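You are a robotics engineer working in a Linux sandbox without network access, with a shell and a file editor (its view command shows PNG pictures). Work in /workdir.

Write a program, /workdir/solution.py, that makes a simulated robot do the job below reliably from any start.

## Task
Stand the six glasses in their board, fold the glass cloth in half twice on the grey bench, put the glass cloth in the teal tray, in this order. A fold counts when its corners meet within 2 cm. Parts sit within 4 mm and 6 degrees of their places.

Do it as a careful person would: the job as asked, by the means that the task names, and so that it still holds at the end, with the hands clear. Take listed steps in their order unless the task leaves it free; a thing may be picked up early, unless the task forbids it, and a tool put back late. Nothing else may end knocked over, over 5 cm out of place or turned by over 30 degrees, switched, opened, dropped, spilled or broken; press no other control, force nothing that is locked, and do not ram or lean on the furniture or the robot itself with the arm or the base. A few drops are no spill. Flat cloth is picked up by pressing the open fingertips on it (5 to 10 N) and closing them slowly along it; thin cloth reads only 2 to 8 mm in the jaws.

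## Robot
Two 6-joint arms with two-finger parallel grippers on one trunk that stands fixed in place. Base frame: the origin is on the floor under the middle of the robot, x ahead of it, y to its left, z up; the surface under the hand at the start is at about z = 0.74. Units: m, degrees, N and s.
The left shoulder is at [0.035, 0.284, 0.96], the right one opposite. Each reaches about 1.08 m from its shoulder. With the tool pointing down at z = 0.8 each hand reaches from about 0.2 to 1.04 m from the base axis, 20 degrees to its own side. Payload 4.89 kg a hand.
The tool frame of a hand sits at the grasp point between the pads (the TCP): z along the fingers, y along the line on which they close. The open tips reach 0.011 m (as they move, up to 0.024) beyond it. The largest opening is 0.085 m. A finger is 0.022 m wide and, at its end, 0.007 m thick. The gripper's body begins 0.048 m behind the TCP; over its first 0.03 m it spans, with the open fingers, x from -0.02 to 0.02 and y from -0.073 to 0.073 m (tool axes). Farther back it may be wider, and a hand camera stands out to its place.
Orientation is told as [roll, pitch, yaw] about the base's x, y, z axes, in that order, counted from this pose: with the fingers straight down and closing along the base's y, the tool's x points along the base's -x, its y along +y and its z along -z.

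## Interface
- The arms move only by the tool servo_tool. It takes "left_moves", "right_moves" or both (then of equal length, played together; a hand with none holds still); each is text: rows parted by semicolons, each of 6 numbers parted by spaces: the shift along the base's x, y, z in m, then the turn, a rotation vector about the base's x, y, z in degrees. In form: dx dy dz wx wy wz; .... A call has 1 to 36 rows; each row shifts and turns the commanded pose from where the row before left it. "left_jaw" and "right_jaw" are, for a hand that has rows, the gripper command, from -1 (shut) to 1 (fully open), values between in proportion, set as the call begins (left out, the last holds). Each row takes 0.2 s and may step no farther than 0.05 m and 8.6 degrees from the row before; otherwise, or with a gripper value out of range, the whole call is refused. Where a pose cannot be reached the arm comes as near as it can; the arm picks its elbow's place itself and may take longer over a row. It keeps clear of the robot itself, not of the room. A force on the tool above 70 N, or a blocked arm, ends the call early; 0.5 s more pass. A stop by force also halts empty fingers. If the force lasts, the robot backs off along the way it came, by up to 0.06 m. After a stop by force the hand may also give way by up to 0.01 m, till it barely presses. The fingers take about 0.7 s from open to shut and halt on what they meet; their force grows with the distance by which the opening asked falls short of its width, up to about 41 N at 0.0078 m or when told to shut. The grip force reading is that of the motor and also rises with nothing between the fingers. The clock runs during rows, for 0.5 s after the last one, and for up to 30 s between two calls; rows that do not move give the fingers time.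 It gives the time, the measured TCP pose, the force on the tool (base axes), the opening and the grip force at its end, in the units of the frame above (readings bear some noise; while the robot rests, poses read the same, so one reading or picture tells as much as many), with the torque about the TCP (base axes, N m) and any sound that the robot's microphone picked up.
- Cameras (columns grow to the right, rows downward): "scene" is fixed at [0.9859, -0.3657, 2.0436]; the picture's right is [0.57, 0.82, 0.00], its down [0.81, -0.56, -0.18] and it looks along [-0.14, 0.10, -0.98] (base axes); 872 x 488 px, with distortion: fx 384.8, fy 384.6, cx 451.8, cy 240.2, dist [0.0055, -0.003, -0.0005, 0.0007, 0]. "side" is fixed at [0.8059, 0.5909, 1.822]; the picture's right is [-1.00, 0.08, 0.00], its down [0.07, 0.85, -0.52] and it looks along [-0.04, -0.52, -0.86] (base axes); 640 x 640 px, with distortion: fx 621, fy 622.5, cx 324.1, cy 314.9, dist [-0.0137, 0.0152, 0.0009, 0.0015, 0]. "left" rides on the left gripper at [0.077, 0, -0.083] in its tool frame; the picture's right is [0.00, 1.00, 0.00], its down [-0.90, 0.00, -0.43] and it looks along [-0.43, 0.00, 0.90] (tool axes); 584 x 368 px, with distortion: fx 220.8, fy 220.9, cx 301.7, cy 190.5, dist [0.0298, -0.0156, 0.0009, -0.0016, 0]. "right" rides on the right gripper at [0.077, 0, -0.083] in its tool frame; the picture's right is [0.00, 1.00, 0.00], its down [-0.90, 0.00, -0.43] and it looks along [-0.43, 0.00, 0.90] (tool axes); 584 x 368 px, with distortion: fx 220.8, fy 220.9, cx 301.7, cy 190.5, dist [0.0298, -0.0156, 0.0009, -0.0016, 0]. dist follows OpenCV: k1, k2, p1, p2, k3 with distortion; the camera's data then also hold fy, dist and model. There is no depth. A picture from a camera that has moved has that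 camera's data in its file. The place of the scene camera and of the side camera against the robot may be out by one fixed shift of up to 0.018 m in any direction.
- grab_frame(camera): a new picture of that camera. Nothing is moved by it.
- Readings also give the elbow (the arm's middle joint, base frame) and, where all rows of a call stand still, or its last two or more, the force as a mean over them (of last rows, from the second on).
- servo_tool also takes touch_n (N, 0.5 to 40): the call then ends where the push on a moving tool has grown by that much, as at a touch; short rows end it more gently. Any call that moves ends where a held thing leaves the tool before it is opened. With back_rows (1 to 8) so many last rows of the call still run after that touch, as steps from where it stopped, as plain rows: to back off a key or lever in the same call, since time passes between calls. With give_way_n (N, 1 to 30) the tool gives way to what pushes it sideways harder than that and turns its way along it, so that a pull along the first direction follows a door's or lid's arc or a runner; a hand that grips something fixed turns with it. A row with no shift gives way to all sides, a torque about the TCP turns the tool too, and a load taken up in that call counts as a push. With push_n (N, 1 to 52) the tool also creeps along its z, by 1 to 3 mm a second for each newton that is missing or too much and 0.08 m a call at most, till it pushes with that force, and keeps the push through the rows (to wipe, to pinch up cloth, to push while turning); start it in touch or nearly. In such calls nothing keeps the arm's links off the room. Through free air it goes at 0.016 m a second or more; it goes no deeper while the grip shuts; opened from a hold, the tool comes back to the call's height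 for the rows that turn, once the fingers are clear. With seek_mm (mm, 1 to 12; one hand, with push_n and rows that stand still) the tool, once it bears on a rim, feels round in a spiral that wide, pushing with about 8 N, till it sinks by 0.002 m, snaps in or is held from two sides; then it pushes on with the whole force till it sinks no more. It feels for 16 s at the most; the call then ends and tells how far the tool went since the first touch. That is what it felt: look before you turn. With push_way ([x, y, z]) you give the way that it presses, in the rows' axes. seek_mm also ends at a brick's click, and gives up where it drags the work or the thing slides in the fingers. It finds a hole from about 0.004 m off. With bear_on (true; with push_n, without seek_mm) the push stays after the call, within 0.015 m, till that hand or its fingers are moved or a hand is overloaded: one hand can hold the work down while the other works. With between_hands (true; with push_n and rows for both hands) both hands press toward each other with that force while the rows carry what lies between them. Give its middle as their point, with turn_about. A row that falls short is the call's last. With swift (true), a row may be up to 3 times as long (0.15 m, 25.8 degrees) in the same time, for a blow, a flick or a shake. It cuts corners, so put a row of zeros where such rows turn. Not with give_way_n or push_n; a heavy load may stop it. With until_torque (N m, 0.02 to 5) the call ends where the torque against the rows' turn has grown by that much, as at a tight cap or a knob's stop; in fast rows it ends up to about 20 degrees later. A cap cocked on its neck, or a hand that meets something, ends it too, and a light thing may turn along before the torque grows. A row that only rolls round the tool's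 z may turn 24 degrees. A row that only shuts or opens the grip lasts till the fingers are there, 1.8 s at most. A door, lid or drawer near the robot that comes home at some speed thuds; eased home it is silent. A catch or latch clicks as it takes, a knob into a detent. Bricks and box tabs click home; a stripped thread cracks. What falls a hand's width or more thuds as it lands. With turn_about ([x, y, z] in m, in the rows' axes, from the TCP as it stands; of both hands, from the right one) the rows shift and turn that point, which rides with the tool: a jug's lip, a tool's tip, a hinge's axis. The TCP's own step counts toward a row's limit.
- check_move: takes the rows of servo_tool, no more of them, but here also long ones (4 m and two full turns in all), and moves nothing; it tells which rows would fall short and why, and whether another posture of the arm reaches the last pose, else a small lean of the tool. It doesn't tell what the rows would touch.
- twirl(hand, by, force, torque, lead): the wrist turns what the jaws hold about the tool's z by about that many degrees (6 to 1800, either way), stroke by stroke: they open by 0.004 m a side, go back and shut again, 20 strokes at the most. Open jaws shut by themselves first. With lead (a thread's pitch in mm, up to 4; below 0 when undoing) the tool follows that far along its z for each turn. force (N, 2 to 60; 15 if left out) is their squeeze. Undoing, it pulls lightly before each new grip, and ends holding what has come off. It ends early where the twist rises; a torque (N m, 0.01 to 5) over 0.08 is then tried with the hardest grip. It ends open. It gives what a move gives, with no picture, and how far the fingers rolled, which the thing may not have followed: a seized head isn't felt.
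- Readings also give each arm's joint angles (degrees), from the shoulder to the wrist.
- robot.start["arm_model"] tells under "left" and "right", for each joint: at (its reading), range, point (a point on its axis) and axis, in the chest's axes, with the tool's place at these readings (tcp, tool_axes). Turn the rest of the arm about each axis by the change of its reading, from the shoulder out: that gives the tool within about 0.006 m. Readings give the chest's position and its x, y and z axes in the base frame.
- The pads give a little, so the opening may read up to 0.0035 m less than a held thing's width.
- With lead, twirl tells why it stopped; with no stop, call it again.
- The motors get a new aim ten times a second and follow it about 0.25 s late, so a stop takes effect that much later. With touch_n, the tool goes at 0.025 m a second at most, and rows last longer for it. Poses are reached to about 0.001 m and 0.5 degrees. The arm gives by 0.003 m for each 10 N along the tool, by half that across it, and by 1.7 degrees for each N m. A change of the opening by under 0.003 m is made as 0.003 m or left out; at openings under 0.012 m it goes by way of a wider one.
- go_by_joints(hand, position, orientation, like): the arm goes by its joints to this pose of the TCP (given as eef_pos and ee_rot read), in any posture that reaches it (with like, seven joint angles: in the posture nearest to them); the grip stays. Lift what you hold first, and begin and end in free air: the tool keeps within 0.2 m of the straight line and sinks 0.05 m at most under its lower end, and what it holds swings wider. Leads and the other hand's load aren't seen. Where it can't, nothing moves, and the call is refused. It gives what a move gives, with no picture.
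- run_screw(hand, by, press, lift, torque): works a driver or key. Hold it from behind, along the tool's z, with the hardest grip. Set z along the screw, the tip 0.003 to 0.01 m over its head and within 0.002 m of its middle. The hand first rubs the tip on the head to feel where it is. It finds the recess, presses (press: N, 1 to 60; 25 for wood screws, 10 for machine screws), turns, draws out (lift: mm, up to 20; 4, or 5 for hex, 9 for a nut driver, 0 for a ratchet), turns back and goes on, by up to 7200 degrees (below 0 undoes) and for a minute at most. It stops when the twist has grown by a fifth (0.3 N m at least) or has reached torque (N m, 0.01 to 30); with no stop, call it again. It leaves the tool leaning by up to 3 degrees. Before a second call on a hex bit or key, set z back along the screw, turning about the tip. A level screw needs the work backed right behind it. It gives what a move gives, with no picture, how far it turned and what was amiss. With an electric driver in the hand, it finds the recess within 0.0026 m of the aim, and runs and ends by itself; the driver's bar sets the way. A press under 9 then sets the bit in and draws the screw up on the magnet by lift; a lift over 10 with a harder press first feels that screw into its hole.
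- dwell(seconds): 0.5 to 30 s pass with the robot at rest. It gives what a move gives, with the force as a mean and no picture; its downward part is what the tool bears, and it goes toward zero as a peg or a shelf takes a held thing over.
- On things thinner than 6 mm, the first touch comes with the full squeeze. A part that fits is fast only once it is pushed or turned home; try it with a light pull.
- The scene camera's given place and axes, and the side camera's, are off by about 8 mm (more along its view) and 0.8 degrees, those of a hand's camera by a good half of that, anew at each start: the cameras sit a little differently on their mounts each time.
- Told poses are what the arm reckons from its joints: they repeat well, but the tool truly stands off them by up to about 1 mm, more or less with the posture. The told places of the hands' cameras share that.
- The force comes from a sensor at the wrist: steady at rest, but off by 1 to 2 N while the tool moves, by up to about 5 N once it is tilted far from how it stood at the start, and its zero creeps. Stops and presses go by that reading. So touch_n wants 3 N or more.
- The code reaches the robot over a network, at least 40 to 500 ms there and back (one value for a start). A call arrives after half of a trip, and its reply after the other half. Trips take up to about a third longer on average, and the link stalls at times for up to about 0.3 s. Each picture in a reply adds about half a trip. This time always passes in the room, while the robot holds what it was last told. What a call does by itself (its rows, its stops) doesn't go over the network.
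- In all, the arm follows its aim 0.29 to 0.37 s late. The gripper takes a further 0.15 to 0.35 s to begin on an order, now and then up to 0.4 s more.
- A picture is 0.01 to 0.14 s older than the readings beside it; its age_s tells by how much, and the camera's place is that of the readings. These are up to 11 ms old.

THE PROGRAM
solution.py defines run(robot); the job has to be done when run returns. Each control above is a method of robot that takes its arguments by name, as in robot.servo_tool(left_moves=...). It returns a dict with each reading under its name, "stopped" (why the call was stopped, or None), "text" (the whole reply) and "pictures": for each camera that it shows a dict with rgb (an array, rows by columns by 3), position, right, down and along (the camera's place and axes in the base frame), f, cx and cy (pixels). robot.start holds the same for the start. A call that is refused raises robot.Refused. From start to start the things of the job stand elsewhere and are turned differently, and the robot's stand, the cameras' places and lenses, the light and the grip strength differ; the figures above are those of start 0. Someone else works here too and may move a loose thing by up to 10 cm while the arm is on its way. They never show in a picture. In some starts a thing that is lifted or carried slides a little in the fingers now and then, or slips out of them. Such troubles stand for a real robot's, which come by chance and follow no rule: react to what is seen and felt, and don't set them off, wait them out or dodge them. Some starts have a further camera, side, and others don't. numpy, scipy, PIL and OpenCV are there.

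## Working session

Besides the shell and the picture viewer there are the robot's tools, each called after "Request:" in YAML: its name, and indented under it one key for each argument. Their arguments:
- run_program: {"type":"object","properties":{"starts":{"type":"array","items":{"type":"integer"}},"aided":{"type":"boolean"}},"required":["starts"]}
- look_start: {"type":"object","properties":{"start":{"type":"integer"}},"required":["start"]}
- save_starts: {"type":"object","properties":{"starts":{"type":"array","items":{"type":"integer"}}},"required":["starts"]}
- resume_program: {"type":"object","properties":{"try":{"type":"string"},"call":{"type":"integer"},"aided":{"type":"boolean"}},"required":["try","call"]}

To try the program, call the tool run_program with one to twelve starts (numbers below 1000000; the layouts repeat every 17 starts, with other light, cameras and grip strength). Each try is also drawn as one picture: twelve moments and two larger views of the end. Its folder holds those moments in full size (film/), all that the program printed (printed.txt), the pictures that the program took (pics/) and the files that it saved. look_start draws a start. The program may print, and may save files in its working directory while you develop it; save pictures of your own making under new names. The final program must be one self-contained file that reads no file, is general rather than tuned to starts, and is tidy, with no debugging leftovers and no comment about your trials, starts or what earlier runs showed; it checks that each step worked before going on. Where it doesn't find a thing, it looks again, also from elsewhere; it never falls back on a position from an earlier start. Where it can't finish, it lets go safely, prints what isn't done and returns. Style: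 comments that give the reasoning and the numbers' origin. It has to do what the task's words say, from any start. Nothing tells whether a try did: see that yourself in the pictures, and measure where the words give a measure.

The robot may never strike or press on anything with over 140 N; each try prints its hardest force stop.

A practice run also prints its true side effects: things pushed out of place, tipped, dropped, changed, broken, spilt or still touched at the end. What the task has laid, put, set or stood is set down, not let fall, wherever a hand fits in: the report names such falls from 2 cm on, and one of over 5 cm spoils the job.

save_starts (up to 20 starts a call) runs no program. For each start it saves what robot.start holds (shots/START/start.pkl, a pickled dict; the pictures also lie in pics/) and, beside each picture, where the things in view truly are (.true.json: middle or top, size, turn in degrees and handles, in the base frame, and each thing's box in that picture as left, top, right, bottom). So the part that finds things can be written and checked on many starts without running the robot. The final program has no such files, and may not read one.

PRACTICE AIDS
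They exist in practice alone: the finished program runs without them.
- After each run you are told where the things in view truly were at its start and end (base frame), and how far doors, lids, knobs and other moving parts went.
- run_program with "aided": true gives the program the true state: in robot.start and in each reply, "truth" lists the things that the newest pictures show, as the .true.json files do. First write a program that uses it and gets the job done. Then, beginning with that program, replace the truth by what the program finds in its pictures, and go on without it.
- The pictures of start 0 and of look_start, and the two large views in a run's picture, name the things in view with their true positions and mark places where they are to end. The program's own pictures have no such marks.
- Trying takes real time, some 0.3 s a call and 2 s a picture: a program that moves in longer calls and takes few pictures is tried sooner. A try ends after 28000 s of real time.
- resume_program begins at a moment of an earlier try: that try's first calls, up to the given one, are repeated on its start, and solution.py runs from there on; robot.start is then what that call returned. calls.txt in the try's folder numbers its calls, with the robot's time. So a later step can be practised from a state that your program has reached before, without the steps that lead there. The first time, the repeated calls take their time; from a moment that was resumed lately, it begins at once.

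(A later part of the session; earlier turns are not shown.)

```bash
cd /workdir; cat src/10_core.py src/50_sheet.py; cat dev/x.py dev/cdev.py dev/b.sh
```

```text
import itertools
import math

import cv2
import numpy as np
from scipy import ndimage
from scipy.optimize import least_squares
from scipy.spatial.transform import Rotation

HANDS = ("left", "right")
SIDE = {"left": 1.0, "right": -1.0}
OTHER = {"left": "right", "right": "left"}

# From the robot's description.
TOP = 0.74                                  # the bench top
OPEN = 0.085                                # the largest opening
TOOL_DOWN = np.diag([-1.0, 1.0, -1.0])      # the tool's axes with the fingers straight down
CAMERA = np.array([0.077, 0.0, -0.083])     # a hand's camera in the tool's axes

# The things of the job, as measured.
BENCH = (0.68, 1.18)
BOARD = (0.196, 0.132, 0.02)
HOLE_PITCH, HOLE_DEPTH = 0.064, 0.014
GLASS_HEIGHT, RIM_RADIUS, FOOT_RADIUS = 0.06, 0.02275, 0.017
TRAY = (0.30, 0.23, 0.025)
TRAY_FLOOR = TOP + 0.004
LONG, SHORT = 0.432, 0.294                  # the cloth's sides
CHECK = 0.049                               # the pitch of its red lines; one lies on each middle line


class Trouble(Exception):
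    """A step that cannot be done; the text says why."""


class Mishap(Exception):
    """A step with the cloth that went wrong and can be tried anew."""


# ---------------------------------------------------------------- geometry

def norm(v):
    return float(np.linalg.norm(v))


def unit(v):
    v = np.asarray(v, float)
    return v / max(norm(v), 1e-9)


def heading(degrees):
    return np.array([math.cos(math.radians(degrees)), math.sin(math.radians(degrees))])


def bearing(v):
    return math.degrees(math.atan2(v[1], v[0]))


def across(v):
    return np.array([-v[1], v[0]])


def wrap(degrees, period=360.0):
    return (degrees + period / 2) % period - period / 2


def nearest_turn(degrees, near, period=360.0):
    return near + wrap(degrees - near, period)


def at(xy, z):
    """Points of the plane (one or many) lifted to height z."""
    xy = np.asarray(xy, float)[..., :2]
    return np.concatenate([xy, np.broadcast_to(np.asarray(z, float), xy.shape[:-1])[..., None]], -1)


def rectangle(place, size):
    """Corners, counter-clockwise, of a rectangle at (x, y, bearing of its first side)."""
    signs = np.array([(1, 1), (-1, 1), (-1, -1), (1, -1)]) * np.array(size[:2]) / 2
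    along = heading(place[2])
    return np.asarray(place[:2]) + signs[:, :1] * along + signs[:, 1:] * across(along)


# A hand's pose is six numbers: the TCP, the lean (the way in which the fingers swing out of the
# vertical, as long as its angle in degrees) and the yaw. The yaw is not wrapped, so it tells which way
# round to turn. The jaws close across heading(yaw), and the camera sits on the side of -heading(yaw).

def pose(xy, z, yaw=0.0, lean=(0.0, 0.0)):
    return np.array([xy[0], xy[1], z, lean[0], lean[1], yaw], float)


def swing(lean):
    """The rotation that swings a downward axis out by a lean."""
    return Rotation.from_rotvec([lean[1], -lean[0], 0.0], degrees=True)


def turn_of(p):
    return swing(p[3:5]) * Rotation.from_euler("z", p[5], degrees=True)


def axes(p):
    """The tool's axes (columns) at a pose."""
    return turn_of(p).as_matrix() @ TOOL_DOWN


def shifted(p, xy=(0.0, 0.0), up=0.0):
    return p + np.array([xy[0], xy[1], up, 0, 0, 0])


def raised(p, up):
    return shifted(p, up=up)


def turned(p, about, degrees):
    """A pose turned about the vertical through a point."""
    turn = Rotation.from_euler("z", degrees, degrees=True).as_matrix()[:2, :2]
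    return pose(about + turn @ (p[:2] - about), p[2], p[5] + degrees, turn @ p[3:5])


def pitch_of(p):
    """How far the fingers swing away from the camera's side."""
    return float(p[3:5] @ heading(p[5]))


def placed(point, in_tool, yaw, lean):
    """The pose that brings a point of the tool to a point of the room."""
    p = pose(point, point[2], yaw, lean)
    p[:3] -= axes(p) @ np.asarray(in_tool, float)
    return p


def tip_reach(opening):
    """How far the fingertips stand beyond the TCP: they swing forward as they close (measured by touch)."""
    return float(np.interp(opening, [0, 0.02, 0.043, 0.066, OPEN], [0.024, 0.0236, 0.0217, 0.017, 0.011]))


def finger_boxes(opening):
    """Both fingers as boxes (ranges of x, y, z) in the tool's axes; the links are judged from pictures."""
    half, end = opening / 2, tip_reach(opening)
    finger = [((-0.011, 0.011), (half - 0.001, half + 0.008), (end - 0.015, end)),
              ((-0.012, 0.012), (half - 0.001, half + 0.013), (end - 0.038, end - 0.015)),
              ((-0.016, 0.016), (half - 0.001, half + 0.024), (end - 0.055, end - 0.038)),
              ((-0.020, 0.020), (half - 0.003, half + 0.034), (end - 0.075, end - 0.055))]
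    return finger + [(x, (-y[1], -y[0]), z) for x, y, z in finger]


# ---------------------------------------------------------------- the arms

class Linkage:
    """Reach of one arm in the posture that it starts in, from the link lengths in arm_model."""

    def __init__(self, hand, start):
        model = start["arm_model"][hand]
        points = np.array(model["point"]) + start["chest position"]
        self.side = SIDE[hand]
        self.base = points[0]
        lift_axis = np.array(model["axis"][1])
        upper = points[3] - points[1]
        self.span = norm(upper - lift_axis * (upper @ lift_axis)) + norm(points[4] - points[3])
        self.offset = abs((points[5] - self.base) @ lift_axis)
        to_tcp = np.array(model["tcp"]) + start["chest position"] - points[5]
        self.tool = abs(to_tcp @ np.array(model["axis"][6]))
        self.knuckle = math.sqrt(to_tcp @ to_tcp - self.tool ** 2)

    def outward(self, xy):
        return unit(np.asarray(xy)[:2] - self.base[:2])

    def reaches(self, p, spare=0.01):
        """True if the elbow stays a little bent, the last joint within 170 of its 175 degrees, and the
        wrist (0.06 m thick from its middle) above the glasses."""
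        z = axes(p)[:, 2]
        wrist = p[:3] - self.tool * z
        out = (wrist - self.base)[:2]
        turn = bearing(out) + self.side * math.degrees(math.asin(min(1.0, self.offset / norm(out))))
        normal = at(across(heading(turn)), 0.0)
        joint = wrist - self.knuckle * unit(np.cross(z, normal)) + self.side * self.offset * normal
        return norm(joint - self.base) <= self.span - spare and abs(p[5] - turn) <= 170.0 and joint[2] >= TOP + 0.13

    def eased(self, point, in_tool, yaw, lean=(0.0, 0.0), most=50):
        """Like placed, with the fingers swung outward as far as it takes to reach; None if that fails."""
        for degrees in range(0, most + 1, 2):
            p = placed(point, in_tool, yaw, np.asarray(lean) + degrees * self.outward(point))
            if self.reaches(p, 0.015):
                return p
        return None


class Arms:
    """Moves both hands along way points and keeps the newest readings."""

    def __init__(self, robot):
        self.robot = robot
        self.reading = robot.start
        self.linkage = {h: Linkage(h, robot.start) for h in HANDS}
        self.aim = {h: np.zeros(6) for h in HANDS}
        self.resync()

    def measured(self, hand):
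        turn = Rotation.from_euler("xyz", self.reading[hand + "_ee_rot"], degrees=True)
        down = turn.apply([0.0, 0.0, -1.0])
        lean = unit(down[:2]) * math.degrees(math.atan2(norm(down[:2]), -down[2]))
        yaw = bearing((swing(lean).inv() * turn).apply([1.0, 0.0, 0.0]))
        place = self.reading[hand + "_eef_pos"]
        return pose(place, place[2], nearest_turn(yaw, self.aim[hand][5]), lean)

    def width(self, hand):
        return self.reading[hand + "_grip_width"]

    def force(self, hand):
        return np.array(self.reading.get(hand + "_mean force", self.reading[hand + "_contact_force"]))

    def resync(self, hands=HANDS):
        """Takes the resting pose in free air as the commanded one, so that errors do not add up."""
        for h in hands:
            self.aim[h] = self.measured(h)

    def go(self, ways, speed=0.23, opening=None, wait=0, ramp=1, **options):
        """Moves the hands through their way points together; returns why it was stopped, or None.

        ways maps a hand to one pose or a list of poses (lists of equal length). speed is in m/s,
        opening (m, by hand) is set as the move begins, wait adds so many rows at rest, and the speed
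        builds up and dies down over ramp rows, which keeps what is carried from swinging.
        """
        tracks = {h: np.vstack([self.aim[h], np.reshape(w, (-1, 6))]) for h, w in ways.items()}
        # A row lasts 0.2 s and may hold 0.05 m and 8.6 degrees; 7 leaves room for turns about two axes.
        legs = np.max([np.maximum(np.linalg.norm(np.diff(t[:, :3], axis=0), axis=1) / (0.2 * speed),
                                  np.linalg.norm(np.diff(t[:, 3:], axis=0), axis=1) / 7.0)
                       for t in tracks.values()], axis=0)
        knots = np.concatenate([[0.0], np.cumsum(legs + 1e-9)])
        pace = np.ones(0)
        while pace.sum() < knots[-1] - 1e-6:
            row = np.arange(1, len(pace) + 2)
            pace = np.minimum(1.0, np.minimum(row, row[::-1]) / (ramp + 1))
        marks = np.concatenate([[0.0], np.cumsum(pace) / max(pace.sum(), 1e-9) * knots[-1],
                                [knots[-1]] * (wait if len(pace) else max(wait, 1))])
        poses = {h: np.stack([np.interp(marks, knots, t[:, k]) for k in range(6)], 1) for h, t in tracks.items()}
        jaws = {h + "_jaw": float(np.clip(2 * w / OPEN - 1, -1, 1)) for h, w in (opening or {}).items()}
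        for first in range(0, len(marks) - 1, 36):
            part = {h: p[first:first + 37] for h, p in poses.items()}
            rows = {h + "_moves": self.rows(p) for h, p in part.items()}
            self.reading = self.robot.servo_tool(**rows, **jaws, **options)
            stopped = self.reading["stopped"]
            for h, p in part.items():
                self.aim[h] = p[-1].copy()
                if stopped or "push_n" in options:
                    # The robot has put the commanded pose where the tool got to, less the arm's give
                    # of 0.3 mm for each newton.
                    self.aim[h][:3] = self.measured(h)[:3]
                    self.aim[h][2] -= 0.0003 * max(0.0, self.force(h)[2])
                    if stopped and np.ptp(p[:, 3:], axis=0).max() > 0.1:
                        self.aim[h][5] = self.yaw_after_stop(h, p)
                        self.aim[h][3:] = self.measured(h)[3:]
            if stopped:
                return stopped
            jaws = {}
        return None

    def yaw_after_stop(self, hand, poses):
        """The yaw of the row that a stopped hand got to, which tells the whole turns in its reading."""
        now = self.measured(hand)
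        return min(poses[:, 5], key=lambda yaw: abs(wrap(yaw - now[5])))

    @staticmethod
    def rows(poses):
        steps = [np.r_[b[:3] - a[:3], (turn_of(b) * turn_of(a).inv()).as_rotvec(degrees=True)]
                 for a, b in zip(poses, poses[1:])]
        return ";".join(" ".join("%.6f" % v for v in step) for step in steps)

    def grip(self, opening, wait=4, **options):
        """Sets the opening of the hands named, at rest."""
        return self.go({h: self.aim[h] for h in opening}, opening=opening, wait=wait, **options)

    def travel(self, goals, opening=None, clear=TOP + 0.12):
        """Takes empty hands to poses: first up to the height that clears everything, last down."""
        if not goals:
            return

        def lifted(hand, p):
            higher = self.linkage[hand].eased(at(p, clear), (0, 0, 0), p[5], p[3:5]) if p[2] < clear else None
            return p if higher is None else higher

        ways = {h: [lifted(h, self.aim[h]), lifted(h, p), p] for h, p in goals.items()}
        stopped = self.go(ways, opening=opening, wait=1)
        if stopped:
            raise Trouble("an arm was stopped on its way: " + stopped)
        self.resync(goals)

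    def park(self, hands=HANDS):
        """Draws the hands back to their own sides, short of the bench and out of the other's way."""
        self.travel({h: pose((0.40, 0.42 * SIDE[h]), TOP + 0.30) for h in hands})


# ---------------------------------------------------------------- the cloth's shape

def red_line(view, p, offset, reach):
    """How far to the side of a hand's fingertips at a pose the red line lies that is within reach of an offset."""
    along = heading(p[5])
    offsets = offset + np.arange(-reach, reach, 0.0005)
    points = ((p[:3] + axes(p)[:, 2] * tip_reach(0.0))[:2] + offsets[:, None, None] * across(along)
              + np.linspace(-0.022, 0.006, 15)[:, None] * along)
    pixels = view.project(at(points, TOP + 0.002))
    valid = view.sample(view.clear, pixels) > 0.99
    red = np.sum(valid * view.sample(view.red, pixels), axis=1) / np.maximum(valid.sum(1), 3)
    return offsets[np.argmax(ndimage.gaussian_filter1d(red, 2.0))]


class Sheet:
    """The cloth as it lies, seen from above. `along` is its long way, `deep` its short way."""

    def __init__(self, bench, views, around, height=0.003):
        self.views, self.z = views, TOP + height
        self.grid = grid = Grid(np.asarray(around) - 0.36, np.asarray(around) + 0.36, 0.0015)
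        likeness, seen = bench.cloth_map(views, grid, self.z)
        self.mask = largest_patch(ndimage.binary_opening(ndimage.gaussian_filter(likeness, 1.0) > 0.5))
        self.area = self.mask.sum() * grid.cell ** 2
        if self.area < 0.004:
            raise Mishap("the cloth is not where it was expected")
        self.inside = grid.depth(self.mask)
        self.whole = seen[(self.inside < 0) & (self.inside > -0.006)].mean() > 0.95
        contours = cv2.findContours(self.mask.astype(np.uint8), cv2.RETR_EXTERNAL, cv2.CHAIN_APPROX_NONE)[0]
        self.outline = max(contours, key=len)[:, 0, ::-1] * grid.cell + grid.low
        middle, size, turn = cv2.minAreaRect((self.outline * 1000).astype(np.float32))
        self.middle, self.length = np.array(middle) / 1000, max(size) / 1000
        self.deep = heading(wrap(turn + 90 * (size[0] > size[1]), 180.0))       # away from the robot
        self.along = across(self.deep)

    def reach(self, starts, way):
        """How far it is from points to the outline in a direction; 0 for points that are off the cloth."""
        steps = np.arange(0.0, 0.5, 0.0005)
        depths = self.grid.read(self.inside, np.asarray(starts)[..., None, :] + steps[:, None] * way, -1.0)
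        return steps[np.argmax(depths < 0, axis=-1)]

    def sides(self, way, marks, middle=None):
        """Where the outline lies before and behind the middle in a direction, at marks across that direction."""
        starts = (self.middle if middle is None else middle) + np.asarray(marks)[:, None] * across(way)
        return -self.reach(starts, -way), self.reach(starts, way)

    def farthest(self, way):
        return self.outline[np.argmax(self.outline @ way)]

    def near(self, point, radius):
        return self.grid.xy[self.mask & (np.linalg.norm(self.grid.xy - point, axis=2) < radius)]

    def angle_at(self, tip, radius):
        return 360.0 * len(self.near(tip, radius)) * self.grid.cell ** 2 / (math.pi * radius ** 2)

    def hold_at(self, tip, margin=0.02):
        """The place nearest to a tip that has the margin of cloth all round, and the way from the tip to it."""
        inward = unit(self.near(tip, 0.06).mean(0) - tip)
        spots = tip + np.arange(0.026, 0.052, 0.001)[:, None] * inward
        return spots[np.argmax(np.minimum(self.grid.read(self.inside, spots), margin))], inward

    def corners(self):
        """Tips of the outline with how far each is from a right angle (degrees), the best first."""
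        def angles(count):
            before, after = (np.roll(self.outline, k, axis=0) - self.outline for k in (count, -count))
            inward = self.grid.read(self.inside, self.outline + (before + after) / 3) > 0
            cosine = np.sum(before * after, 1) / np.maximum(np.linalg.norm(before, axis=1) * np.linalg.norm(after, axis=1), 1e-9)
            return np.where(inward, np.degrees(np.arccos(np.clip(cosine, -1, 1))), 180.0)

        # Judged by arms of 2.5 and 5 cm; blur rounds the short ones.
        sharpness = (angles(15) + angles(30)) / 2
        found = []
        while sharpness.min() < 170 and len(found) < 8:
            tip = self.outline[np.argmin(sharpness)]
            k = np.argmin(sharpness)
            found.append(((abs(angles(15)[k] - 95) + abs(angles(30)[k] - 90)) / 2, tip))
            sharpness[np.linalg.norm(self.outline - tip, axis=1) < 0.05] = 180.0
        return sorted(found, key=lambda f: f[0])

    def long_edge(self):
        """Two square corners with a straight edge of the cloth's length between them, or None."""
        square = [tip for miss, tip in self.corners() if miss < 20]
        for a, b in sorted(itertools.combinations(square, 2), key=lambda pair: pair[0][0] + pair[1][0]):
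            off_outline = np.abs(self.grid.read(self.inside, np.linspace(a, b, 30))).max()
            if abs(norm(a - b) - LONG) < 0.03 and off_outline < 0.025 and abs(unit(a - b)[1]) > 0.5:
                return a, b
        return None

    def top_flap(self):
        """The long edge of the upper flap of a cloth that lies folded on its diagonal, or None.

        The flaps are two right triangles, which overlap in the middle. Their red lines run 22 degrees apart,
        and the lines seen in the overlap are those of the upper one.
        """
        ends = [self.farthest(np.array([0.0, side])) for side in (1.0, -1.0)]
        along, middle = unit(ends[0] - ends[1]), (ends[0] + ends[1]) / 2
        trailing = across(along)
        edges = []
        for side, far_end in zip((1.0, -1.0), ends[::-1]):
            half = self.outline[side * (self.outline - middle) @ along > 0.02]
            edges.append((half[np.argmax(half @ (trailing + 0.3 * side * along))], far_end))
        notch = (edges[0][0] + edges[1][0]) / 2 - 0.085 * trailing
        overlap = self.grid.fill(np.array([notch, middle + 0.16 * along + 0.03 * trailing, middle - 0.16 * along + 0.03 * trailing]))
        red = self.grid.mosaic(self.views, lambda v: v.red, self.z)[0]
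        slope = ndimage.gaussian_filter(red, 1.3, order=(1, 0)) + 1j * ndimage.gaussian_filter(red, 1.3, order=(0, 1))
        # Four times the angle makes both sets of lines of a flap point the same way.
        lines = np.sum((slope ** 4 / (np.abs(slope) ** 2 + 1e-12))[overlap & (self.inside > 0.01)])
        agreement = [math.cos(np.angle(lines) - 4 * math.radians(bearing(tip - end))) for tip, end in edges]
        tip, end = edges[int(np.argmax(agreement))]
        print("  flaps", np.round(edges, 3).tolist(), np.round(agreement, 2), "%.3f" % norm(tip - end), self.angle_at(tip, 0.05))  # DEV
        return (tip, end) if LONG - 0.07 < norm(tip - end) < LONG + 0.03 else None

    def middle_line(self):
        """If the cloth lies open: a point of its long middle line 3 cm inside each end. Else None.

        They are measured from the near edge, which trailed and so lies clean; the far one may be turned over.
        """
        marks = np.linspace(-0.19, 0.19, 20)
        near, far = self.sides(self.deep, marks)
        slope, offset = np.polyfit(marks, near, 1)
        deep = unit(self.deep - slope * self.along)
        line = self.middle + offset * self.deep + SHORT / 2 * deep
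        right, left = self.sides(across(deep), np.linspace(-0.03, 0.13, 9), line)
        crooked = np.abs(near - offset - slope * marks).max()
        print("  flat? crooked %.3f depth %.3f..%.3f width" % (crooked, (far - near).min(), (far - near).max()), (left - right).round(3))  # DEV
        if crooked > 0.011 or (far - near).min() < 0.22 or np.abs(left - right - LONG).max() > 0.016:
            return None
        spots = [line + (ends[1:3].mean() - 0.03 * side) * across(deep) for ends, side in ((left, 1), (right, -1))]
        return [spot + (SHORT / 2 + self.sides(deep, np.linspace(-0.012, 0.012, 7), spot)[0].mean()) * deep for spot in spots]

    def misfit(self, length, width):
        """How far the layers of a fold stand out beyond each other, going by its outline."""
        near, far = self.sides(self.deep, np.linspace(-0.5, 0.5, 15) * (length - 0.04))
        right, left = self.sides(self.along, np.linspace(-0.5, 0.5, 9) * (width - 0.04))
        # Blur and the cloth's thickness make a perfect fold look 4 mm wider and 9 mm longer.
        over = [left - right - length - 0.009, far - near - width - 0.004]
        print("  oversize", (1000 * over[0]).round(), (1000 * over[1]).round())  # DEV
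        return max(max(side.max(), -np.median(side)) for side in over)

    def centre(self):
        """The middle of a strip, from its ends and sides."""
        return (self.middle + np.mean(self.sides(self.along, np.linspace(-0.03, 0.03, 9))) * self.along
                + np.mean(self.sides(self.deep, np.linspace(-0.05, 0.05, 9))) * self.deep)
def strip_test(robot,A,E,B):
    import random; rng=random.Random(time.time()); C=Cloth(A,E,B); A.park(['left'])
    V=[(0.035,8),(0.045,8),(0.058,8),(0.045,5.5),(0.045,10),(0.035,10)]; rng.shuffle(V)
    for off,(w,f) in zip((0.15,0.09,0.03,-0.03,-0.09,-0.15),V):
        c=_true(C); k=np.argsort(c[:,1]); a=unit(c[k[2:],:2].mean(0)-c[k[:2],:2].mean(0)); d=-across(a)
        p=C.pinch_pose('right',c[:,:2].mean(0)+0.0735*d+off*a,bearing(d),w); A.travel({'right':raised(p,0.04)},{'right':w},clear=TOP+0.05)
        PRESS['push_n']=f; C._c0=c; C.press({'right':p},w); C.dev_after({'right':p},w,True); print('   f',f,'off',off)
        A.grip({'right':w+0.004},wait=3,**PRESS); A.go({'right':raised(p,0.04)},speed=0.1); A.resync()
def run(robot):
    robot,A,E,B,resumed=setup(robot)
    try:
        if resumed: strip_test(robot,A,E,B)
        else:
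            Glasses(A,E,B).stand_all(); print('GLASSES',robot.n)
            C=Cloth(A,E,B); C.fold_and_put_away()
    except (Trouble,Mishap) as e: print('TROUBLE',e)
    print('done',robot.n,robot.t)

def spread_of(C): return 1000*max(norm(C[i]-C[j]) for i in range(4) for j in range(i))
def _dev(self,tag,cam='scene',line=None,centre=None):
    r=self.arms.robot
    if tag not in ('found','partly','line','centre'): r.grab_frame(camera=cam)
    c=r.T['glass cloth']; C=np.array(c['own_corners']); extra={k:v for k,v in c.items() if k not in('name','centre','corners','own_corners','lies_open','top_z','box')}
    if spread_of(C)<80:
        D=np.round((C-C.mean(0))*1000).astype(int); txt='x%s y%s z%s 3D %.0f 2D %.0f at %s'%(D[:,0],D[:,1],D[:,2],spread_of(C),spread_of(C[:,:2]),C.mean(0).round(3))
    elif norm(C[0]-C[3])<0.05 or norm(C[0]-C[1])<0.05:
        k=[(0,3),(1,2)] if norm(C[0]-C[3])<0.05 else [(0,1),(3,2)]
        txt='gaps '+' '.join(str(np.round(1000*(C[a]-C[b])*np.sign(C[a,2]-C[b,2]+1e-9)).astype(int))+'@'+str(C[a,:2]) for a,b in k)
    else: txt=str(C.tolist())
    if line is not None:
        near=C[np.argsort(C[:,0])[:2],:2]; near=near[np.argsort(-near[:,1])]; a=unit(near[0]-near[1]); d=-across(a)
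        txt='err across/along '+' '.join(str(np.round(1000*np.array([(p-n)@d-SHORT/2,abs((p-n)@a)-0.03]),1)) for p,n in zip(line,near))
    if centre is not None:
        k=np.argsort(C[:,1]); a=unit(C[k[2:],:2].mean(0)-C[k[:2],:2].mean(0)); txt='err along %.1f across %.1f'%(1000*(centre-C[:,:2].mean(0))@a,1000*(centre-C[:,:2].mean(0))@-across(a)-73.5)
    print('[%d t=%.0f real=%.0f] %s'%(r.n,r.t,time.time()-r.t0,tag),txt,'open',c['lies_open'],'top',c['top_z'],extra or '')
Cloth.dev=_dev
def setup(robot):
    """survey, or the state of the run that is resumed"""
    robot=Spy(robot); A=Arms(robot); E=Eyes(A); B=Bench(A,E)
    if robot.t<1: B.survey(); print(B.edge,B.left,robot.t); return robot,A,E,B,False
    robot.grab_frame(camera='scene'); t=robot.T['linen tray']['top']
    s=min(STATE.values(),key=lambda s:norm(np.array(s['tray'][:2])-t[:2]))
    E.mount={h:np.array(m) for h,m in s['mount'].items()}; E.grey={h:np.array(m,np.float32) for h,m in s['grey'].items()}
    B.board,B.tray,B.edge,B.left=np.array(s['board']),np.array(s['tray']),s['edge'],s['left']
    return robot,A,E,B,True
def _true(self,cam='scene'):
    r=self.arms.robot; r.grab_frame(camera=cam); return np.array(r.T['glass cloth']['own_corners'])
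def _before(self,poses): self._c0=np.array(self.arms.robot.T['glass cloth']['own_corners'])
def _after(self,poses,opening,on_line):
    A=self.arms; txt=''
    if on_line: c=_true(self)
    for h,p in poses.items():
        txt+=' %s %.1f mm %.1f N'%(h,1000*A.width(h),A.force(h)[2])
        if on_line:
            n=across(heading(p[5])); o=(c[:,:2]-A.measured(h)[:2])@n; m=(c-self._c0)[:,:2]@n
            k=np.argsort(np.linalg.norm(c[:,:2]-p[:2],axis=1))[:2] if opening<0.044 else np.arange(4)
            k=sorted(k,key=lambda i:(o[i]>0,c[i,2]))
            txt+=' true %s moved %s'%(np.round(1000*o[k]).astype(int),np.round(1000*m[k]).astype(int))
    print('  pinch w%.0f'%(1000*opening)+txt)
def _close(self):
    r=self.arms.robot; C=np.array(r.T['glass cloth']['own_corners']); self.eyes.look_at('right',C.mean(0),0.17,None); print('  close',r.n)
Cloth.dev_before,Cloth.dev_after,Cloth.dev_close=_before,_after,_close
_find=Cloth.find
def _bounded(self):
    r=self.arms.robot; self.t0=getattr(self,'t0',r.t); s=_find(self)
    if r.t-self.t0>BOUND+150*self.folds: raise Trouble('out of dev time')
    return s
Cloth.find=_bounded
BOUND=330; FORCE=True
#!/bin/bash
cd /workdir; bash dev/build.sh dev/quiet.py dev/aid.py dev/state.py dev/cdev.py ${1:-dev/x.py}
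```

```bash
cd /workdir; cat src/20_cam.py src/30_bench.py
```

```text
# ---------------------------------------------------------------- the cameras

class View:
    """One picture of a hand's camera, with the camera's place and the picture's colours.

    Colours are told as tints, logarithms of ratios of the channels against those of the bench's grey.
    Shade does not change them: wood reads yellow above 0.6, the cloth about 0.12, a glass about -0.15,
    and the tray reads red far below 0.
    """

    def __init__(self, hand, picture, tool, opening):
        self.hand, self.tool, self.opening = hand, tool, opening
        self.rgb = cv2.GaussianBlur(np.asarray(picture["rgb"])[..., :3].astype(np.float32), (0, 0), 0.6)
        self.focal = np.array([picture["f"], picture.get("fy", picture["f"])], float)
        self.centre = np.array([picture["cx"], picture["cy"]], float)
        self.dist = np.array(picture.get("dist", np.zeros(5)), float)
        self.told_place = np.array(picture["position"], float)
        told = np.stack([picture["right"], picture["down"], picture["along"]], 1)
        self.told_axes = Rotation.from_matrix(told).as_matrix()
        self.set_mount(np.zeros(6))

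    def set_mount(self, mount):
        """Corrects the told place by a shift (m) and a turn (radians) in the camera's axes."""
        self.place = self.told_place + self.told_axes @ mount[:3]
        self.axes = self.told_axes @ Rotation.from_rotvec(mount[3:]).as_matrix()

    def develop(self, grey):
        """Works out the tints, and the pixels that tell something: not black, not the hand's own fingers."""
        balanced = self.rgb / grey
        log = np.log(balanced + 4.0)
        self.yellow = (log[..., 0] + log[..., 1]) / 2 - log[..., 2]
        self.red = log[..., 0] - log[..., 1]
        self.light = balanced.mean(2) / np.percentile(balanced.mean(2), 75)
        self.unhidden = np.ones(self.light.shape, bool)
        self.unhidden[int(0.89 * len(self.light)):] = False         # the palm fills the lowest tenth
        self.clear = self.unhidden & (cv2.GaussianBlur(self.light, (0, 0), 1.0) > 0.2)
        for box in finger_boxes(self.opening):
            self.hide(self.tool[:3] + np.array(list(itertools.product(*box))) @ axes(self.tool).T)

    def hide(self, vertices, margin=4):
        """Takes the pixels of a convex body, and a margin round it, out of those that count."""
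        body = np.zeros(self.light.shape, np.uint8)
        cv2.fillConvexPoly(body, cv2.convexHull(self.project(vertices).astype(np.int32)), 1)
        self.unhidden &= cv2.dilate(body, np.ones((2 * margin + 1,) * 2, np.uint8)) == 0
        self.clear &= self.unhidden

    def project(self, points):
        """Pixels of points; those behind the camera or far outside its field go off the picture."""
        q = (np.asarray(points, float) - self.place) @ self.axes
        depth = np.maximum(q[..., 2], 1e-6)
        x, y = np.clip(q[..., 0] / depth, -9, 9), np.clip(q[..., 1] / depth, -9, 9)
        r2 = np.minimum(x * x + y * y, 3.0)             # the lens model holds to the picture's corners
        k1, k2, p1, p2, k3 = self.dist
        radial = 1 + r2 * (k1 + r2 * (k2 + r2 * k3))
        pixel = np.stack([x * radial + 2 * p1 * x * y + p2 * (r2 + 2 * x * x),
                          y * radial + p1 * (r2 + 2 * y * y) + 2 * p2 * x * y], -1) * self.focal + self.centre
        return np.where(q[..., 2:] > 1e-3, pixel, -1000.0)

    def shadow(self, points, z=TOP):
        """Where the lines of sight through points meet the level plane at height z."""
        ray = np.asarray(points, float) - self.place
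        return self.place[:2] + ray[..., :2] * (z - self.place[2]) / np.minimum(ray[..., 2:], -1e-3)

    @staticmethod
    def sample(image, pixels):
        """Values of an image at pixels; zero off the picture."""
        pixels = np.asarray(pixels, np.float32)
        flat = pixels.reshape(-1, 2)
        count = len(flat)
        flat = np.vstack([flat, np.zeros((1024 - count % 1024, 2), np.float32)]).reshape(-1, 1024, 2)
        got = cv2.remap(np.asarray(image, np.float32), flat, None, cv2.INTER_LINEAR)
        return got.reshape((-1,) + image.shape[2:])[:count].reshape(pixels.shape[:-1] + image.shape[2:])


class Grid:
    """Square cells on a level plane; a map on it has x down its rows and y along its columns."""

    def __init__(self, low, high, cell):
        self.low, self.cell = np.array(low, float), cell
        self.shape = tuple(np.ceil((np.array(high) - self.low) / cell).astype(int))
        self.xy = np.moveaxis(np.indices(self.shape), 0, -1) * cell + self.low

    def index(self, xy):
        return (np.asarray(xy)[..., :2] - self.low) / self.cell

    def read(self, image, xy, outside=0.0):
        where = np.moveaxis(self.index(xy), -1, 0)
        got = ndimage.map_coordinates(np.asarray(image, np.float32), where.reshape(2, -1), order=1, cval=outside)
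        return got.reshape(where.shape[1:])

    def peak(self, image):
        return self.xy[np.unravel_index(np.argmax(image), self.shape)]

    def fill(self, polygon):
        mask = np.zeros(self.shape, np.uint8)
        cv2.fillPoly(mask, [np.round(self.index(polygon)[:, ::-1] * 16).astype(np.int32)], 1, shift=4)
        return mask.astype(bool)

    def depth(self, mask):
        """The distance to a mask's border: above zero inside it, below zero outside."""
        if mask.all() or not mask.any():
            return np.where(mask, 1.0, -1.0)
        return (ndimage.distance_transform_edt(mask) - ndimage.distance_transform_edt(~mask)) * self.cell

    def mosaic(self, views, image_of, z, valid_of=lambda view: view.clear):
        """The mean of the views' images on the plane at height z, and the cells that any of them saw."""
        total, weight = np.zeros(self.shape), np.zeros(self.shape)
        points = at(self.xy, z)
        for view in views:
            pixels = view.project(points)
            # A view counts by the pixels that it spends on a cell.
            share = (view.sample(valid_of(view), pixels) > 0.99) / np.linalg.norm(points - view.place, axis=2) ** 3
            total += share * view.sample(image_of(view), pixels)
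            weight += share
        return total / np.maximum(weight, 1e-9), weight > 0


class Eyes:
    """Takes the pictures, and keeps each camera's mount and the colour that it gives the bench."""

    # The middle of what the fingers leave free lies 10 degrees from the tool's axis.
    SIGHT = np.array([-math.sin(math.radians(10)), 0.0, math.cos(math.radians(10))])

    def __init__(self, arms):
        self.arms = arms
        self.mount = {h: np.zeros(6) for h in HANDS}
        self.grey = {}

    def look(self, hand):
        picture = self.arms.robot.grab_frame(camera=hand)["pictures"][hand]
        view = View(hand, picture, self.arms.measured(hand), self.arms.width(hand))
        view.set_mount(self.mount[hand])
        if hand not in self.grey:
            # The bench fills most of what lies before the robot, so the median is its colour.
            pixels = view.project(at(Grid((0.6, -0.4), (1.05, 0.4), 0.005).xy, TOP))
            rgb = view.sample(view.rgb, pixels).reshape(-1, 3)
            rgb = rgb[rgb.mean(1) > 0.5 * np.percentile(rgb.mean(1), 90)]
            self.grey[hand] = np.median(rgb / rgb.mean(1, keepdims=True), axis=0).astype(np.float32)
        view.develop(self.grey[hand])
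        return view

    def viewpoint(self, hand, target, distance, yaw, slant=(0.0, 0.0)):
        """A pose that shows a point: from straight above, or aslant and from farther where the reach asks it."""
        for farther in np.arange(0.0, 0.5, 0.05):
            p = self.arms.linkage[hand].eased(target, CAMERA + (distance + farther) * self.SIGHT, yaw,
                                              np.asarray(slant) - 10 * heading(yaw), 36)
            if p is not None:
                return p
        return None

    def look_at(self, hand, target, distance, yaw=None, slant=(0.0, 0.0)):
        """Takes a camera over a point and looks; it keeps to the yaw, or its own, unless another shows it better."""
        wanted = self.arms.aim[hand][5] if yaw is None else yaw
        ideal = np.asarray(target) - distance * swing(slant).apply([0.0, 0.0, -1.0])
        poses = [self.viewpoint(hand, target, distance, wanted + turn, slant) for turn in range(-180, 181, 30)]
        poses = [p for p in poses if p is not None]
        if not poses:
            raise Trouble("the %s camera cannot be brought to look at %s" % (hand, np.round(target, 2)))
        per_degree = 0.0002 if yaw is None else 0.002
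        best = min(poses, key=lambda p: norm(p[:3] + axes(p) @ CAMERA - ideal) + per_degree * abs(p[5] - wanted))
        self.arms.travel({hand: best}, {hand: OPEN})
        return self.look(hand)


# ---------------------------------------------------------------- fitting a body's outline to pictures

def outline_of(view, vertices):
    """Points on the outline of a convex body in a view: each as a mix of the vertices, its pixel and its normal."""
    flat = view.shadow(vertices)
    hull = cv2.convexHull(flat.astype(np.float32), returnPoints=False)[:, 0]
    hull = np.append(hull, hull[0])
    lengths = np.concatenate([[0.0], np.cumsum(np.linalg.norm(np.diff(flat[hull], axis=0), axis=1))])
    every = 3.0 * norm(at(flat.mean(0), TOP) - view.place) / view.focal[0]      # about three pixels
    marks = np.interp(np.arange(every / 2, lengths[-1], every), lengths, np.arange(len(hull)))
    side, part = marks.astype(int), (marks % 1)[:, None]
    first, second = np.eye(len(vertices))[hull[side]], np.eye(len(vertices))[hull[side + 1]]
    mix = first * (1 - part) + second * part
    pixels = view.project(mix @ vertices)
    along = view.project((mix + 0.01 * (second - first)) @ vertices) - pixels
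    along /= np.maximum(np.linalg.norm(along, axis=1, keepdims=True), 1e-9)
    return mix, pixels, np.stack([-along[:, 1], along[:, 0]], 1)


def best_shift(views, vertices, tint_of, span):
    """Tries a body all over a square of the plane; gives how well its outline fits at best, and the shift."""
    shifts = at(Grid((-span, -span), (span + 0.001, span + 0.001), 0.004).xy.reshape(-1, 2), 0.0)
    total, count = np.zeros(len(shifts)), 10.0
    for view in views:
        mix, _, normals = outline_of(view, vertices)
        pixels = view.project(mix @ vertices + shifts[:, None])
        probes = np.stack([pixels - 2.5 * normals, pixels + 2.5 * normals])
        inner, outer = view.sample(cv2.GaussianBlur(tint_of(view), (0, 0), 1.2), probes)
        valid = view.sample(view.clear, probes).min(0) > 0.99
        total += np.sum(valid * np.clip((inner - outer) / 0.07, -1.0, 1.0), axis=1)
        count += valid.sum(1)
    best = np.argmax(total / count)
    return (total / count)[best], shifts[best]


def outline_steps(view, vertices, tint_of, reach):
    """Looks for the step in tint across the outline of a convex body, up to reach pixels to either side.

    tint_of(view) is higher on the body than round it. It gives, for the points of the outline that the view
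    shows: their mix of the vertices, their outward normals, the pixels of the strongest step, and its height.
    """
    mix, pixels, normals = outline_of(view, vertices)
    along = normals[:, ::-1] * [1, -1]
    offsets = np.arange(-reach - 3, reach + 3.01, 0.5)
    probes = (pixels[:, None, None] + offsets[:, None, None] * normals[:, None, None]
              + np.array([-1.5, 0.0, 1.5])[:, None] * along[:, None, None])
    valid = view.sample(view.clear, probes).min(2) > 0.99
    # The slope of a smoothed profile, scaled so that a sharp step gives its height.
    steps = -2.5 * math.sqrt(2 * math.pi) * ndimage.gaussian_filter1d(
        view.sample(tint_of(view), probes).mean(2), 2.5, axis=1, order=1, mode="nearest")
    valid = ndimage.minimum_filter1d(valid, 11, axis=1)
    best = np.argmax(np.where(valid, steps, -1.0)[:, 6:-6], axis=1) + 6
    rows = np.arange(len(best))
    before, here, after = (steps[rows, best + k] for k in (-1, 0, 1))
    fine = np.clip((after - before) / np.maximum(2 * (2 * here - before - after), 1e-9), -1, 1)
    shown = valid[:, len(offsets) // 2] & (np.abs(normals).sum(1) > 0.5)
    found = pixels + (offsets[best] + 0.5 * fine)[:, None] * normals
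    return mix[shown], normals[shown], found[shown], here[shown]


def fit_outline(views, body, guess, spread, tint_of, least_step, reaches):
    """Moves the numbers of body(numbers) -> vertices till its outline lies on the steps in all views.

    spread is how far each number may well be off its guess. It gives the numbers and the share of the
    visible outline that lies on a step; that share is 0 if little of the outline is in view.
    """
    guess, spread = np.asarray(guess, float), np.asarray(spread, float)
    change = np.zeros(len(guess))
    for reach in reaches:
        found = [outline_steps(view, body(guess + change * spread), tint_of, reach) for view in views]
        strong = np.concatenate([steps for _, _, _, steps in found]) > least_step

        def misses(change):
            vertices = body(guess + change * spread)
            return np.concatenate([np.sum((view.project(mix @ vertices) - pixels) * normals, axis=1)
                                   for view, (mix, normals, pixels, _) in zip(views, found)])

        if strong.sum() < 8:
            return guess, 0.0
        change = least_squares(lambda c: np.r_[misses(c)[strong], 0.5 * c], change, loss="cauchy",
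                               f_scale=max(0.6, reach / 4)).x
    return guess + change * spread, float(np.mean(strong & (np.abs(misses(change)) < 1.5)))


# ---------------------------------------------------------------- what is on the bench

def box_vertices(place, size):
    corners = rectangle(place, size)
    return np.vstack([at(corners, TOP), at(corners, TOP + size[2])])


def holes_of(place):
    along = heading(place[2])
    return [place[:2] + HOLE_PITCH * (i * along + j * across(along)) for i in (-1, 0, 1) for j in (-0.5, 0.5)]


def circle(radius):
    return radius * np.array([heading(a) for a in range(0, 360, 12)])


def wooden(view):
    return view.yellow


def teal(view):
    return -view.red


def glassy(view):
    return -view.yellow


def fit_board(views, guess, reaches=(16, 8, 4, 3)):
    return fit_outline(views, lambda p: box_vertices(p, BOARD), guess, (0.02, 0.02, 8.0), wooden, 0.2, reaches)


def glass_vertices(middle, lean=(0.0, 0.0), part=1.0):
    """A glass, or that part of it next to the rim, as a cone: by its middle and the way its mouth leans."""
    cone = np.vstack([at(circle(RIM_RADIUS), GLASS_HEIGHT / 2),
                      at(circle(RIM_RADIUS + part * (FOOT_RADIUS - RIM_RADIUS)), GLASS_HEIGHT * (0.5 - part))])
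    return middle + swing(-np.asarray(lean)).apply(cone)


def fit_rim(views, xy, foot=TOP, span=0.0):
    """A standing glass within span of xy, by its top quarter: lower down the wall mirrors the bench."""
    collar = glass_vertices((0.0, 0.0, foot + GLASS_HEIGHT / 2), part=0.25)
    xy = xy + best_shift(views, collar + at(xy, 0.0), glassy, span)[1][:2]
    return fit_outline(views, lambda p: collar + at(p, 0.0), xy, (0.02, 0.02), glassy, 0.03, (5, 3))


class Bench:
    """Where the bench's edges, the board and the tray are, and maps of what lies between them."""

    def __init__(self, arms, eyes):
        self.arms, self.eyes = arms, eyes
        self.grid = Grid((0.25, -0.85), (1.35, 0.8), 0.004)
        self.edge = self.left = self.board = self.tray = None

    def survey(self):
        """The first look round: finds the furniture, then how each camera truly sits on its mount."""
        views = []
        for aside in (0.28, 0.18, 0.38):
            views += self.overview(HANDS, aside)
            if self.find_edges(views) and self.find_board(views) and self.find_tray(views):
                break
        else:
            raise Trouble("the bench, the board and the tray were not all found")
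        self.arms.park(["left"])
        self.tray = self.calibrate("right", views, self.tray, TRAY, teal, 0.3)
        self.arms.park(["right"])
        self.board = self.calibrate("left", views, self.board, BOARD, wooden, 0.2)
        self.find_edges(views)

    def overview(self, hands, aside=0.28):
        """Pictures from 0.45 m up, each hand over its own half of the bench, near and far."""
        views = []
        for x in (0.57, 0.9):
            self.arms.travel({h: self.eyes.viewpoint(h, (x, aside * SIDE[h], TOP), 0.45, 0.0, (12.0, 0.0))
                              for h in hands}, {h: OPEN for h in hands})
            views += [self.eyes.look(h) for h in hands]
        return views

    def calibrate(self, hand, overviews, place, size, tint_of, distance):
        """Fits a camera's mount and a box's place together, to views of the box from all round."""
        views = [view for view in overviews if view.hand == hand]

        def body(numbers):
            self.eyes.mount[hand] = numbers[3:]
            for view in views:
                view.set_mount(numbers[3:])
            return box_vertices(numbers[:3], size)

        for _ in range(2):
            for farther, yaw in ((1.0, 80.0), (1.5, 10.0), (1.1, -40.0), (1.0, -110.0)):
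                views.append(self.eyes.look_at(hand, at(place, TOP + size[2]), distance * farther, yaw))
            # The description gives a hand's camera 4 to 5 mm and about half a degree of error.
            numbers, share = fit_outline(views, body, np.r_[place, np.zeros(6)],
                                         [0.02, 0.02, 8.0] + [0.004] * 3 + [0.008] * 3, tint_of, 0.2, (16, 8, 4, 3))
            print("calibrated", hand, numbers, share)  # DEV
            if share > 0.7:
                return numbers[:3]
            views = self.overview([hand])
            place = self.find_rectangle(views, tint_of, size)
            if place is None:
                break
        raise Trouble("the %s camera could not be calibrated" % hand)

    def find_edges(self, views):
        """The bench's near and left edges: where the dark floor ends. The robot stands square to it."""
        light, seen = self.grid.mosaic(views, lambda v: v.light, TOP, lambda v: v.unhidden)
        x, y = self.grid.xy[:, 0, 0], self.grid.xy[0, :, 1]
        seen = ndimage.minimum_filter(seen, 7)

        def strongest(axis, sign, ticks, strip):
            slope = np.where(seen, sign * ndimage.gaussian_filter(light, 1.0, order=(1 - axis, axis)), 0.0)
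            profile = np.median(np.compress(strip, slope, 1 - axis), 1 - axis) * (ticks > 0.3) * (ticks < 0.75)
            k = int(np.argmax(profile))
            if profile[k] < 0.015:
                return None
            # The light top bleeds into the dark floor by about 7 mm.
            return float(np.average(ticks[k - 2:k + 3], weights=np.maximum(profile[k - 2:k + 3], 0.0))) + 0.007 * sign

        self.edge = strongest(0, 1, x, np.abs(y) < 0.4) or self.edge
        if self.edge is not None:
            self.left = strongest(1, -1, y, (x > self.edge + 0.05) & (x < self.edge + 0.45)) or self.left
        return self.edge is not None and self.left is not None

    def top(self, margin=0.0, grid=None):
        """The cells of the bench top."""
        middle = (self.edge + BENCH[0] / 2, self.left - BENCH[1] / 2, 0.0)
        return (grid or self.grid).fill(rectangle(middle, np.array(BENCH) - 2 * margin))

    def find_rectangle(self, views, tint_of, size):
        """The place of a box that is strongly tinted and has none of that tint round it, or None."""
        evidence, seen = self.grid.mosaic(views, lambda v: np.clip(tint_of(v) / 0.1 - 3, -1, 1), TOP + size[2])
        evidence = np.where(self.top() & seen, evidence, -1.0)
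        stamp = Grid((-0.224, -0.224), (0.226, 0.226), self.grid.cell)
        best = (0.0, None)
        for angle in range(-90, 90, 3):
            inside = stamp.fill(rectangle((0, 0, angle), size))
            ring = stamp.fill(rectangle((0, 0, angle), np.array(size) + 0.05)) & ~inside
            score = cv2.filter2D(evidence, -1, (inside / inside.sum() - ring / ring.sum()) / 2)
            if score.max() > best[0]:
                best = (score.max(), np.r_[self.grid.peak(score), angle])
        print("rectangle %.2f" % best[0])  # DEV
        # 1 is a perfect match; bare bench gives 0, and the board with all its glasses 0.3 to 0.5.
        if best[0] < 0.15:
            return None
        return fit_outline(views, lambda p: box_vertices(p, size), best[1], (0.02, 0.02, 8.0), tint_of, 0.2, (8, 4))[0]

    def find_board(self, views):
        self.board = self.find_rectangle(views, wooden, BOARD)
        return self.board is not None

    def find_tray(self, views):
        self.tray = self.find_rectangle(views, teal, TRAY)
        return self.tray is not None

    def check_tray(self):
        """Looks at the tray again, as it may have been moved."""
        view = self.eyes.look_at("right", at(self.tray, TOP), 0.36, 0.0)
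        place, share = fit_outline([view], lambda p: box_vertices(p, TRAY), self.tray, (0.02, 0.02, 8.0), teal, 0.2, (16, 8, 4))
        print("  tray", place - self.tray, share)  # DEV
        if share < 0.6:
            place = self.find_rectangle([view] + self.overview(["right"]), teal, TRAY)
        if place is None:
            raise Trouble("the tray was not found")
        self.tray = place

    def in_tray(self, points):
        """The share of the points that lie within the tray."""
        return np.mean(self.grid.read(self.grid.fill(rectangle(self.tray, TRAY)), points) > 0.5)

    def glass_spots(self, views):
        """Places on the bench that are bluer than what is round them, as a glass is; the clearest first."""
        def bluish(view):
            return np.clip(-view.yellow, -0.01, 0.1) * (ndimage.minimum_filter(view.red, 7) > -0.25)

        # The tray and the wall behind it are bluish too, so the search ends there.
        tint = self.grid.mosaic(views, bluish, TOP + 0.04)[0] * self.top(-0.01) * (self.grid.xy[..., 1] > self.tray[1])
        score = ndimage.gaussian_filter(tint, 2.5) - ndimage.gaussian_filter(tint, 8.0)
        spots = []
        # From straight above a glass scores only about 0.02; bare bench stays under 0.007.
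        while score.max() > 0.009 and len(spots) < 12:
            spots.append(self.grid.peak(score))
            score[np.linalg.norm(self.grid.xy - spots[-1], axis=2) < 0.045] = 0.0
        return spots

    def cloth_map(self, views, grid, z):
        """How much each cell looks like cloth (0 to 1), and which cells were seen."""
        def creamy(view):
            # Where the picture is burnt out the tint is lost; nothing but the cloth is that light.
            return np.maximum(np.clip(view.yellow / 0.115, 0.0, 1.0), (view.rgb.max(2) > 248) & (view.light > 1.2))

        likeness, seen = grid.mosaic(views, creamy, z)
        beside_board = ~grid.fill(rectangle(self.board, np.array(BOARD) + 0.03))
        # Cloth may hang a little over the bench's near edge; the floor that is seen there is dim.
        on_top = self.top(0.002, grid)
        overhanging = (self.top(-0.04, grid) & (grid.xy[..., 0] < self.edge + 0.004)
                       & (grid.mosaic(views, lambda view: view.light, z)[0] > 0.7))
        return likeness * (on_top | overhanging) * beside_board, seen | ~on_top


def largest_patch(mask):
    labels, count = ndimage.label(mask)
    if not count:
        return mask
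    return ndimage.binary_fill_holes(labels == 1 + np.argmax(np.bincount(labels.ravel())[1:]))
```

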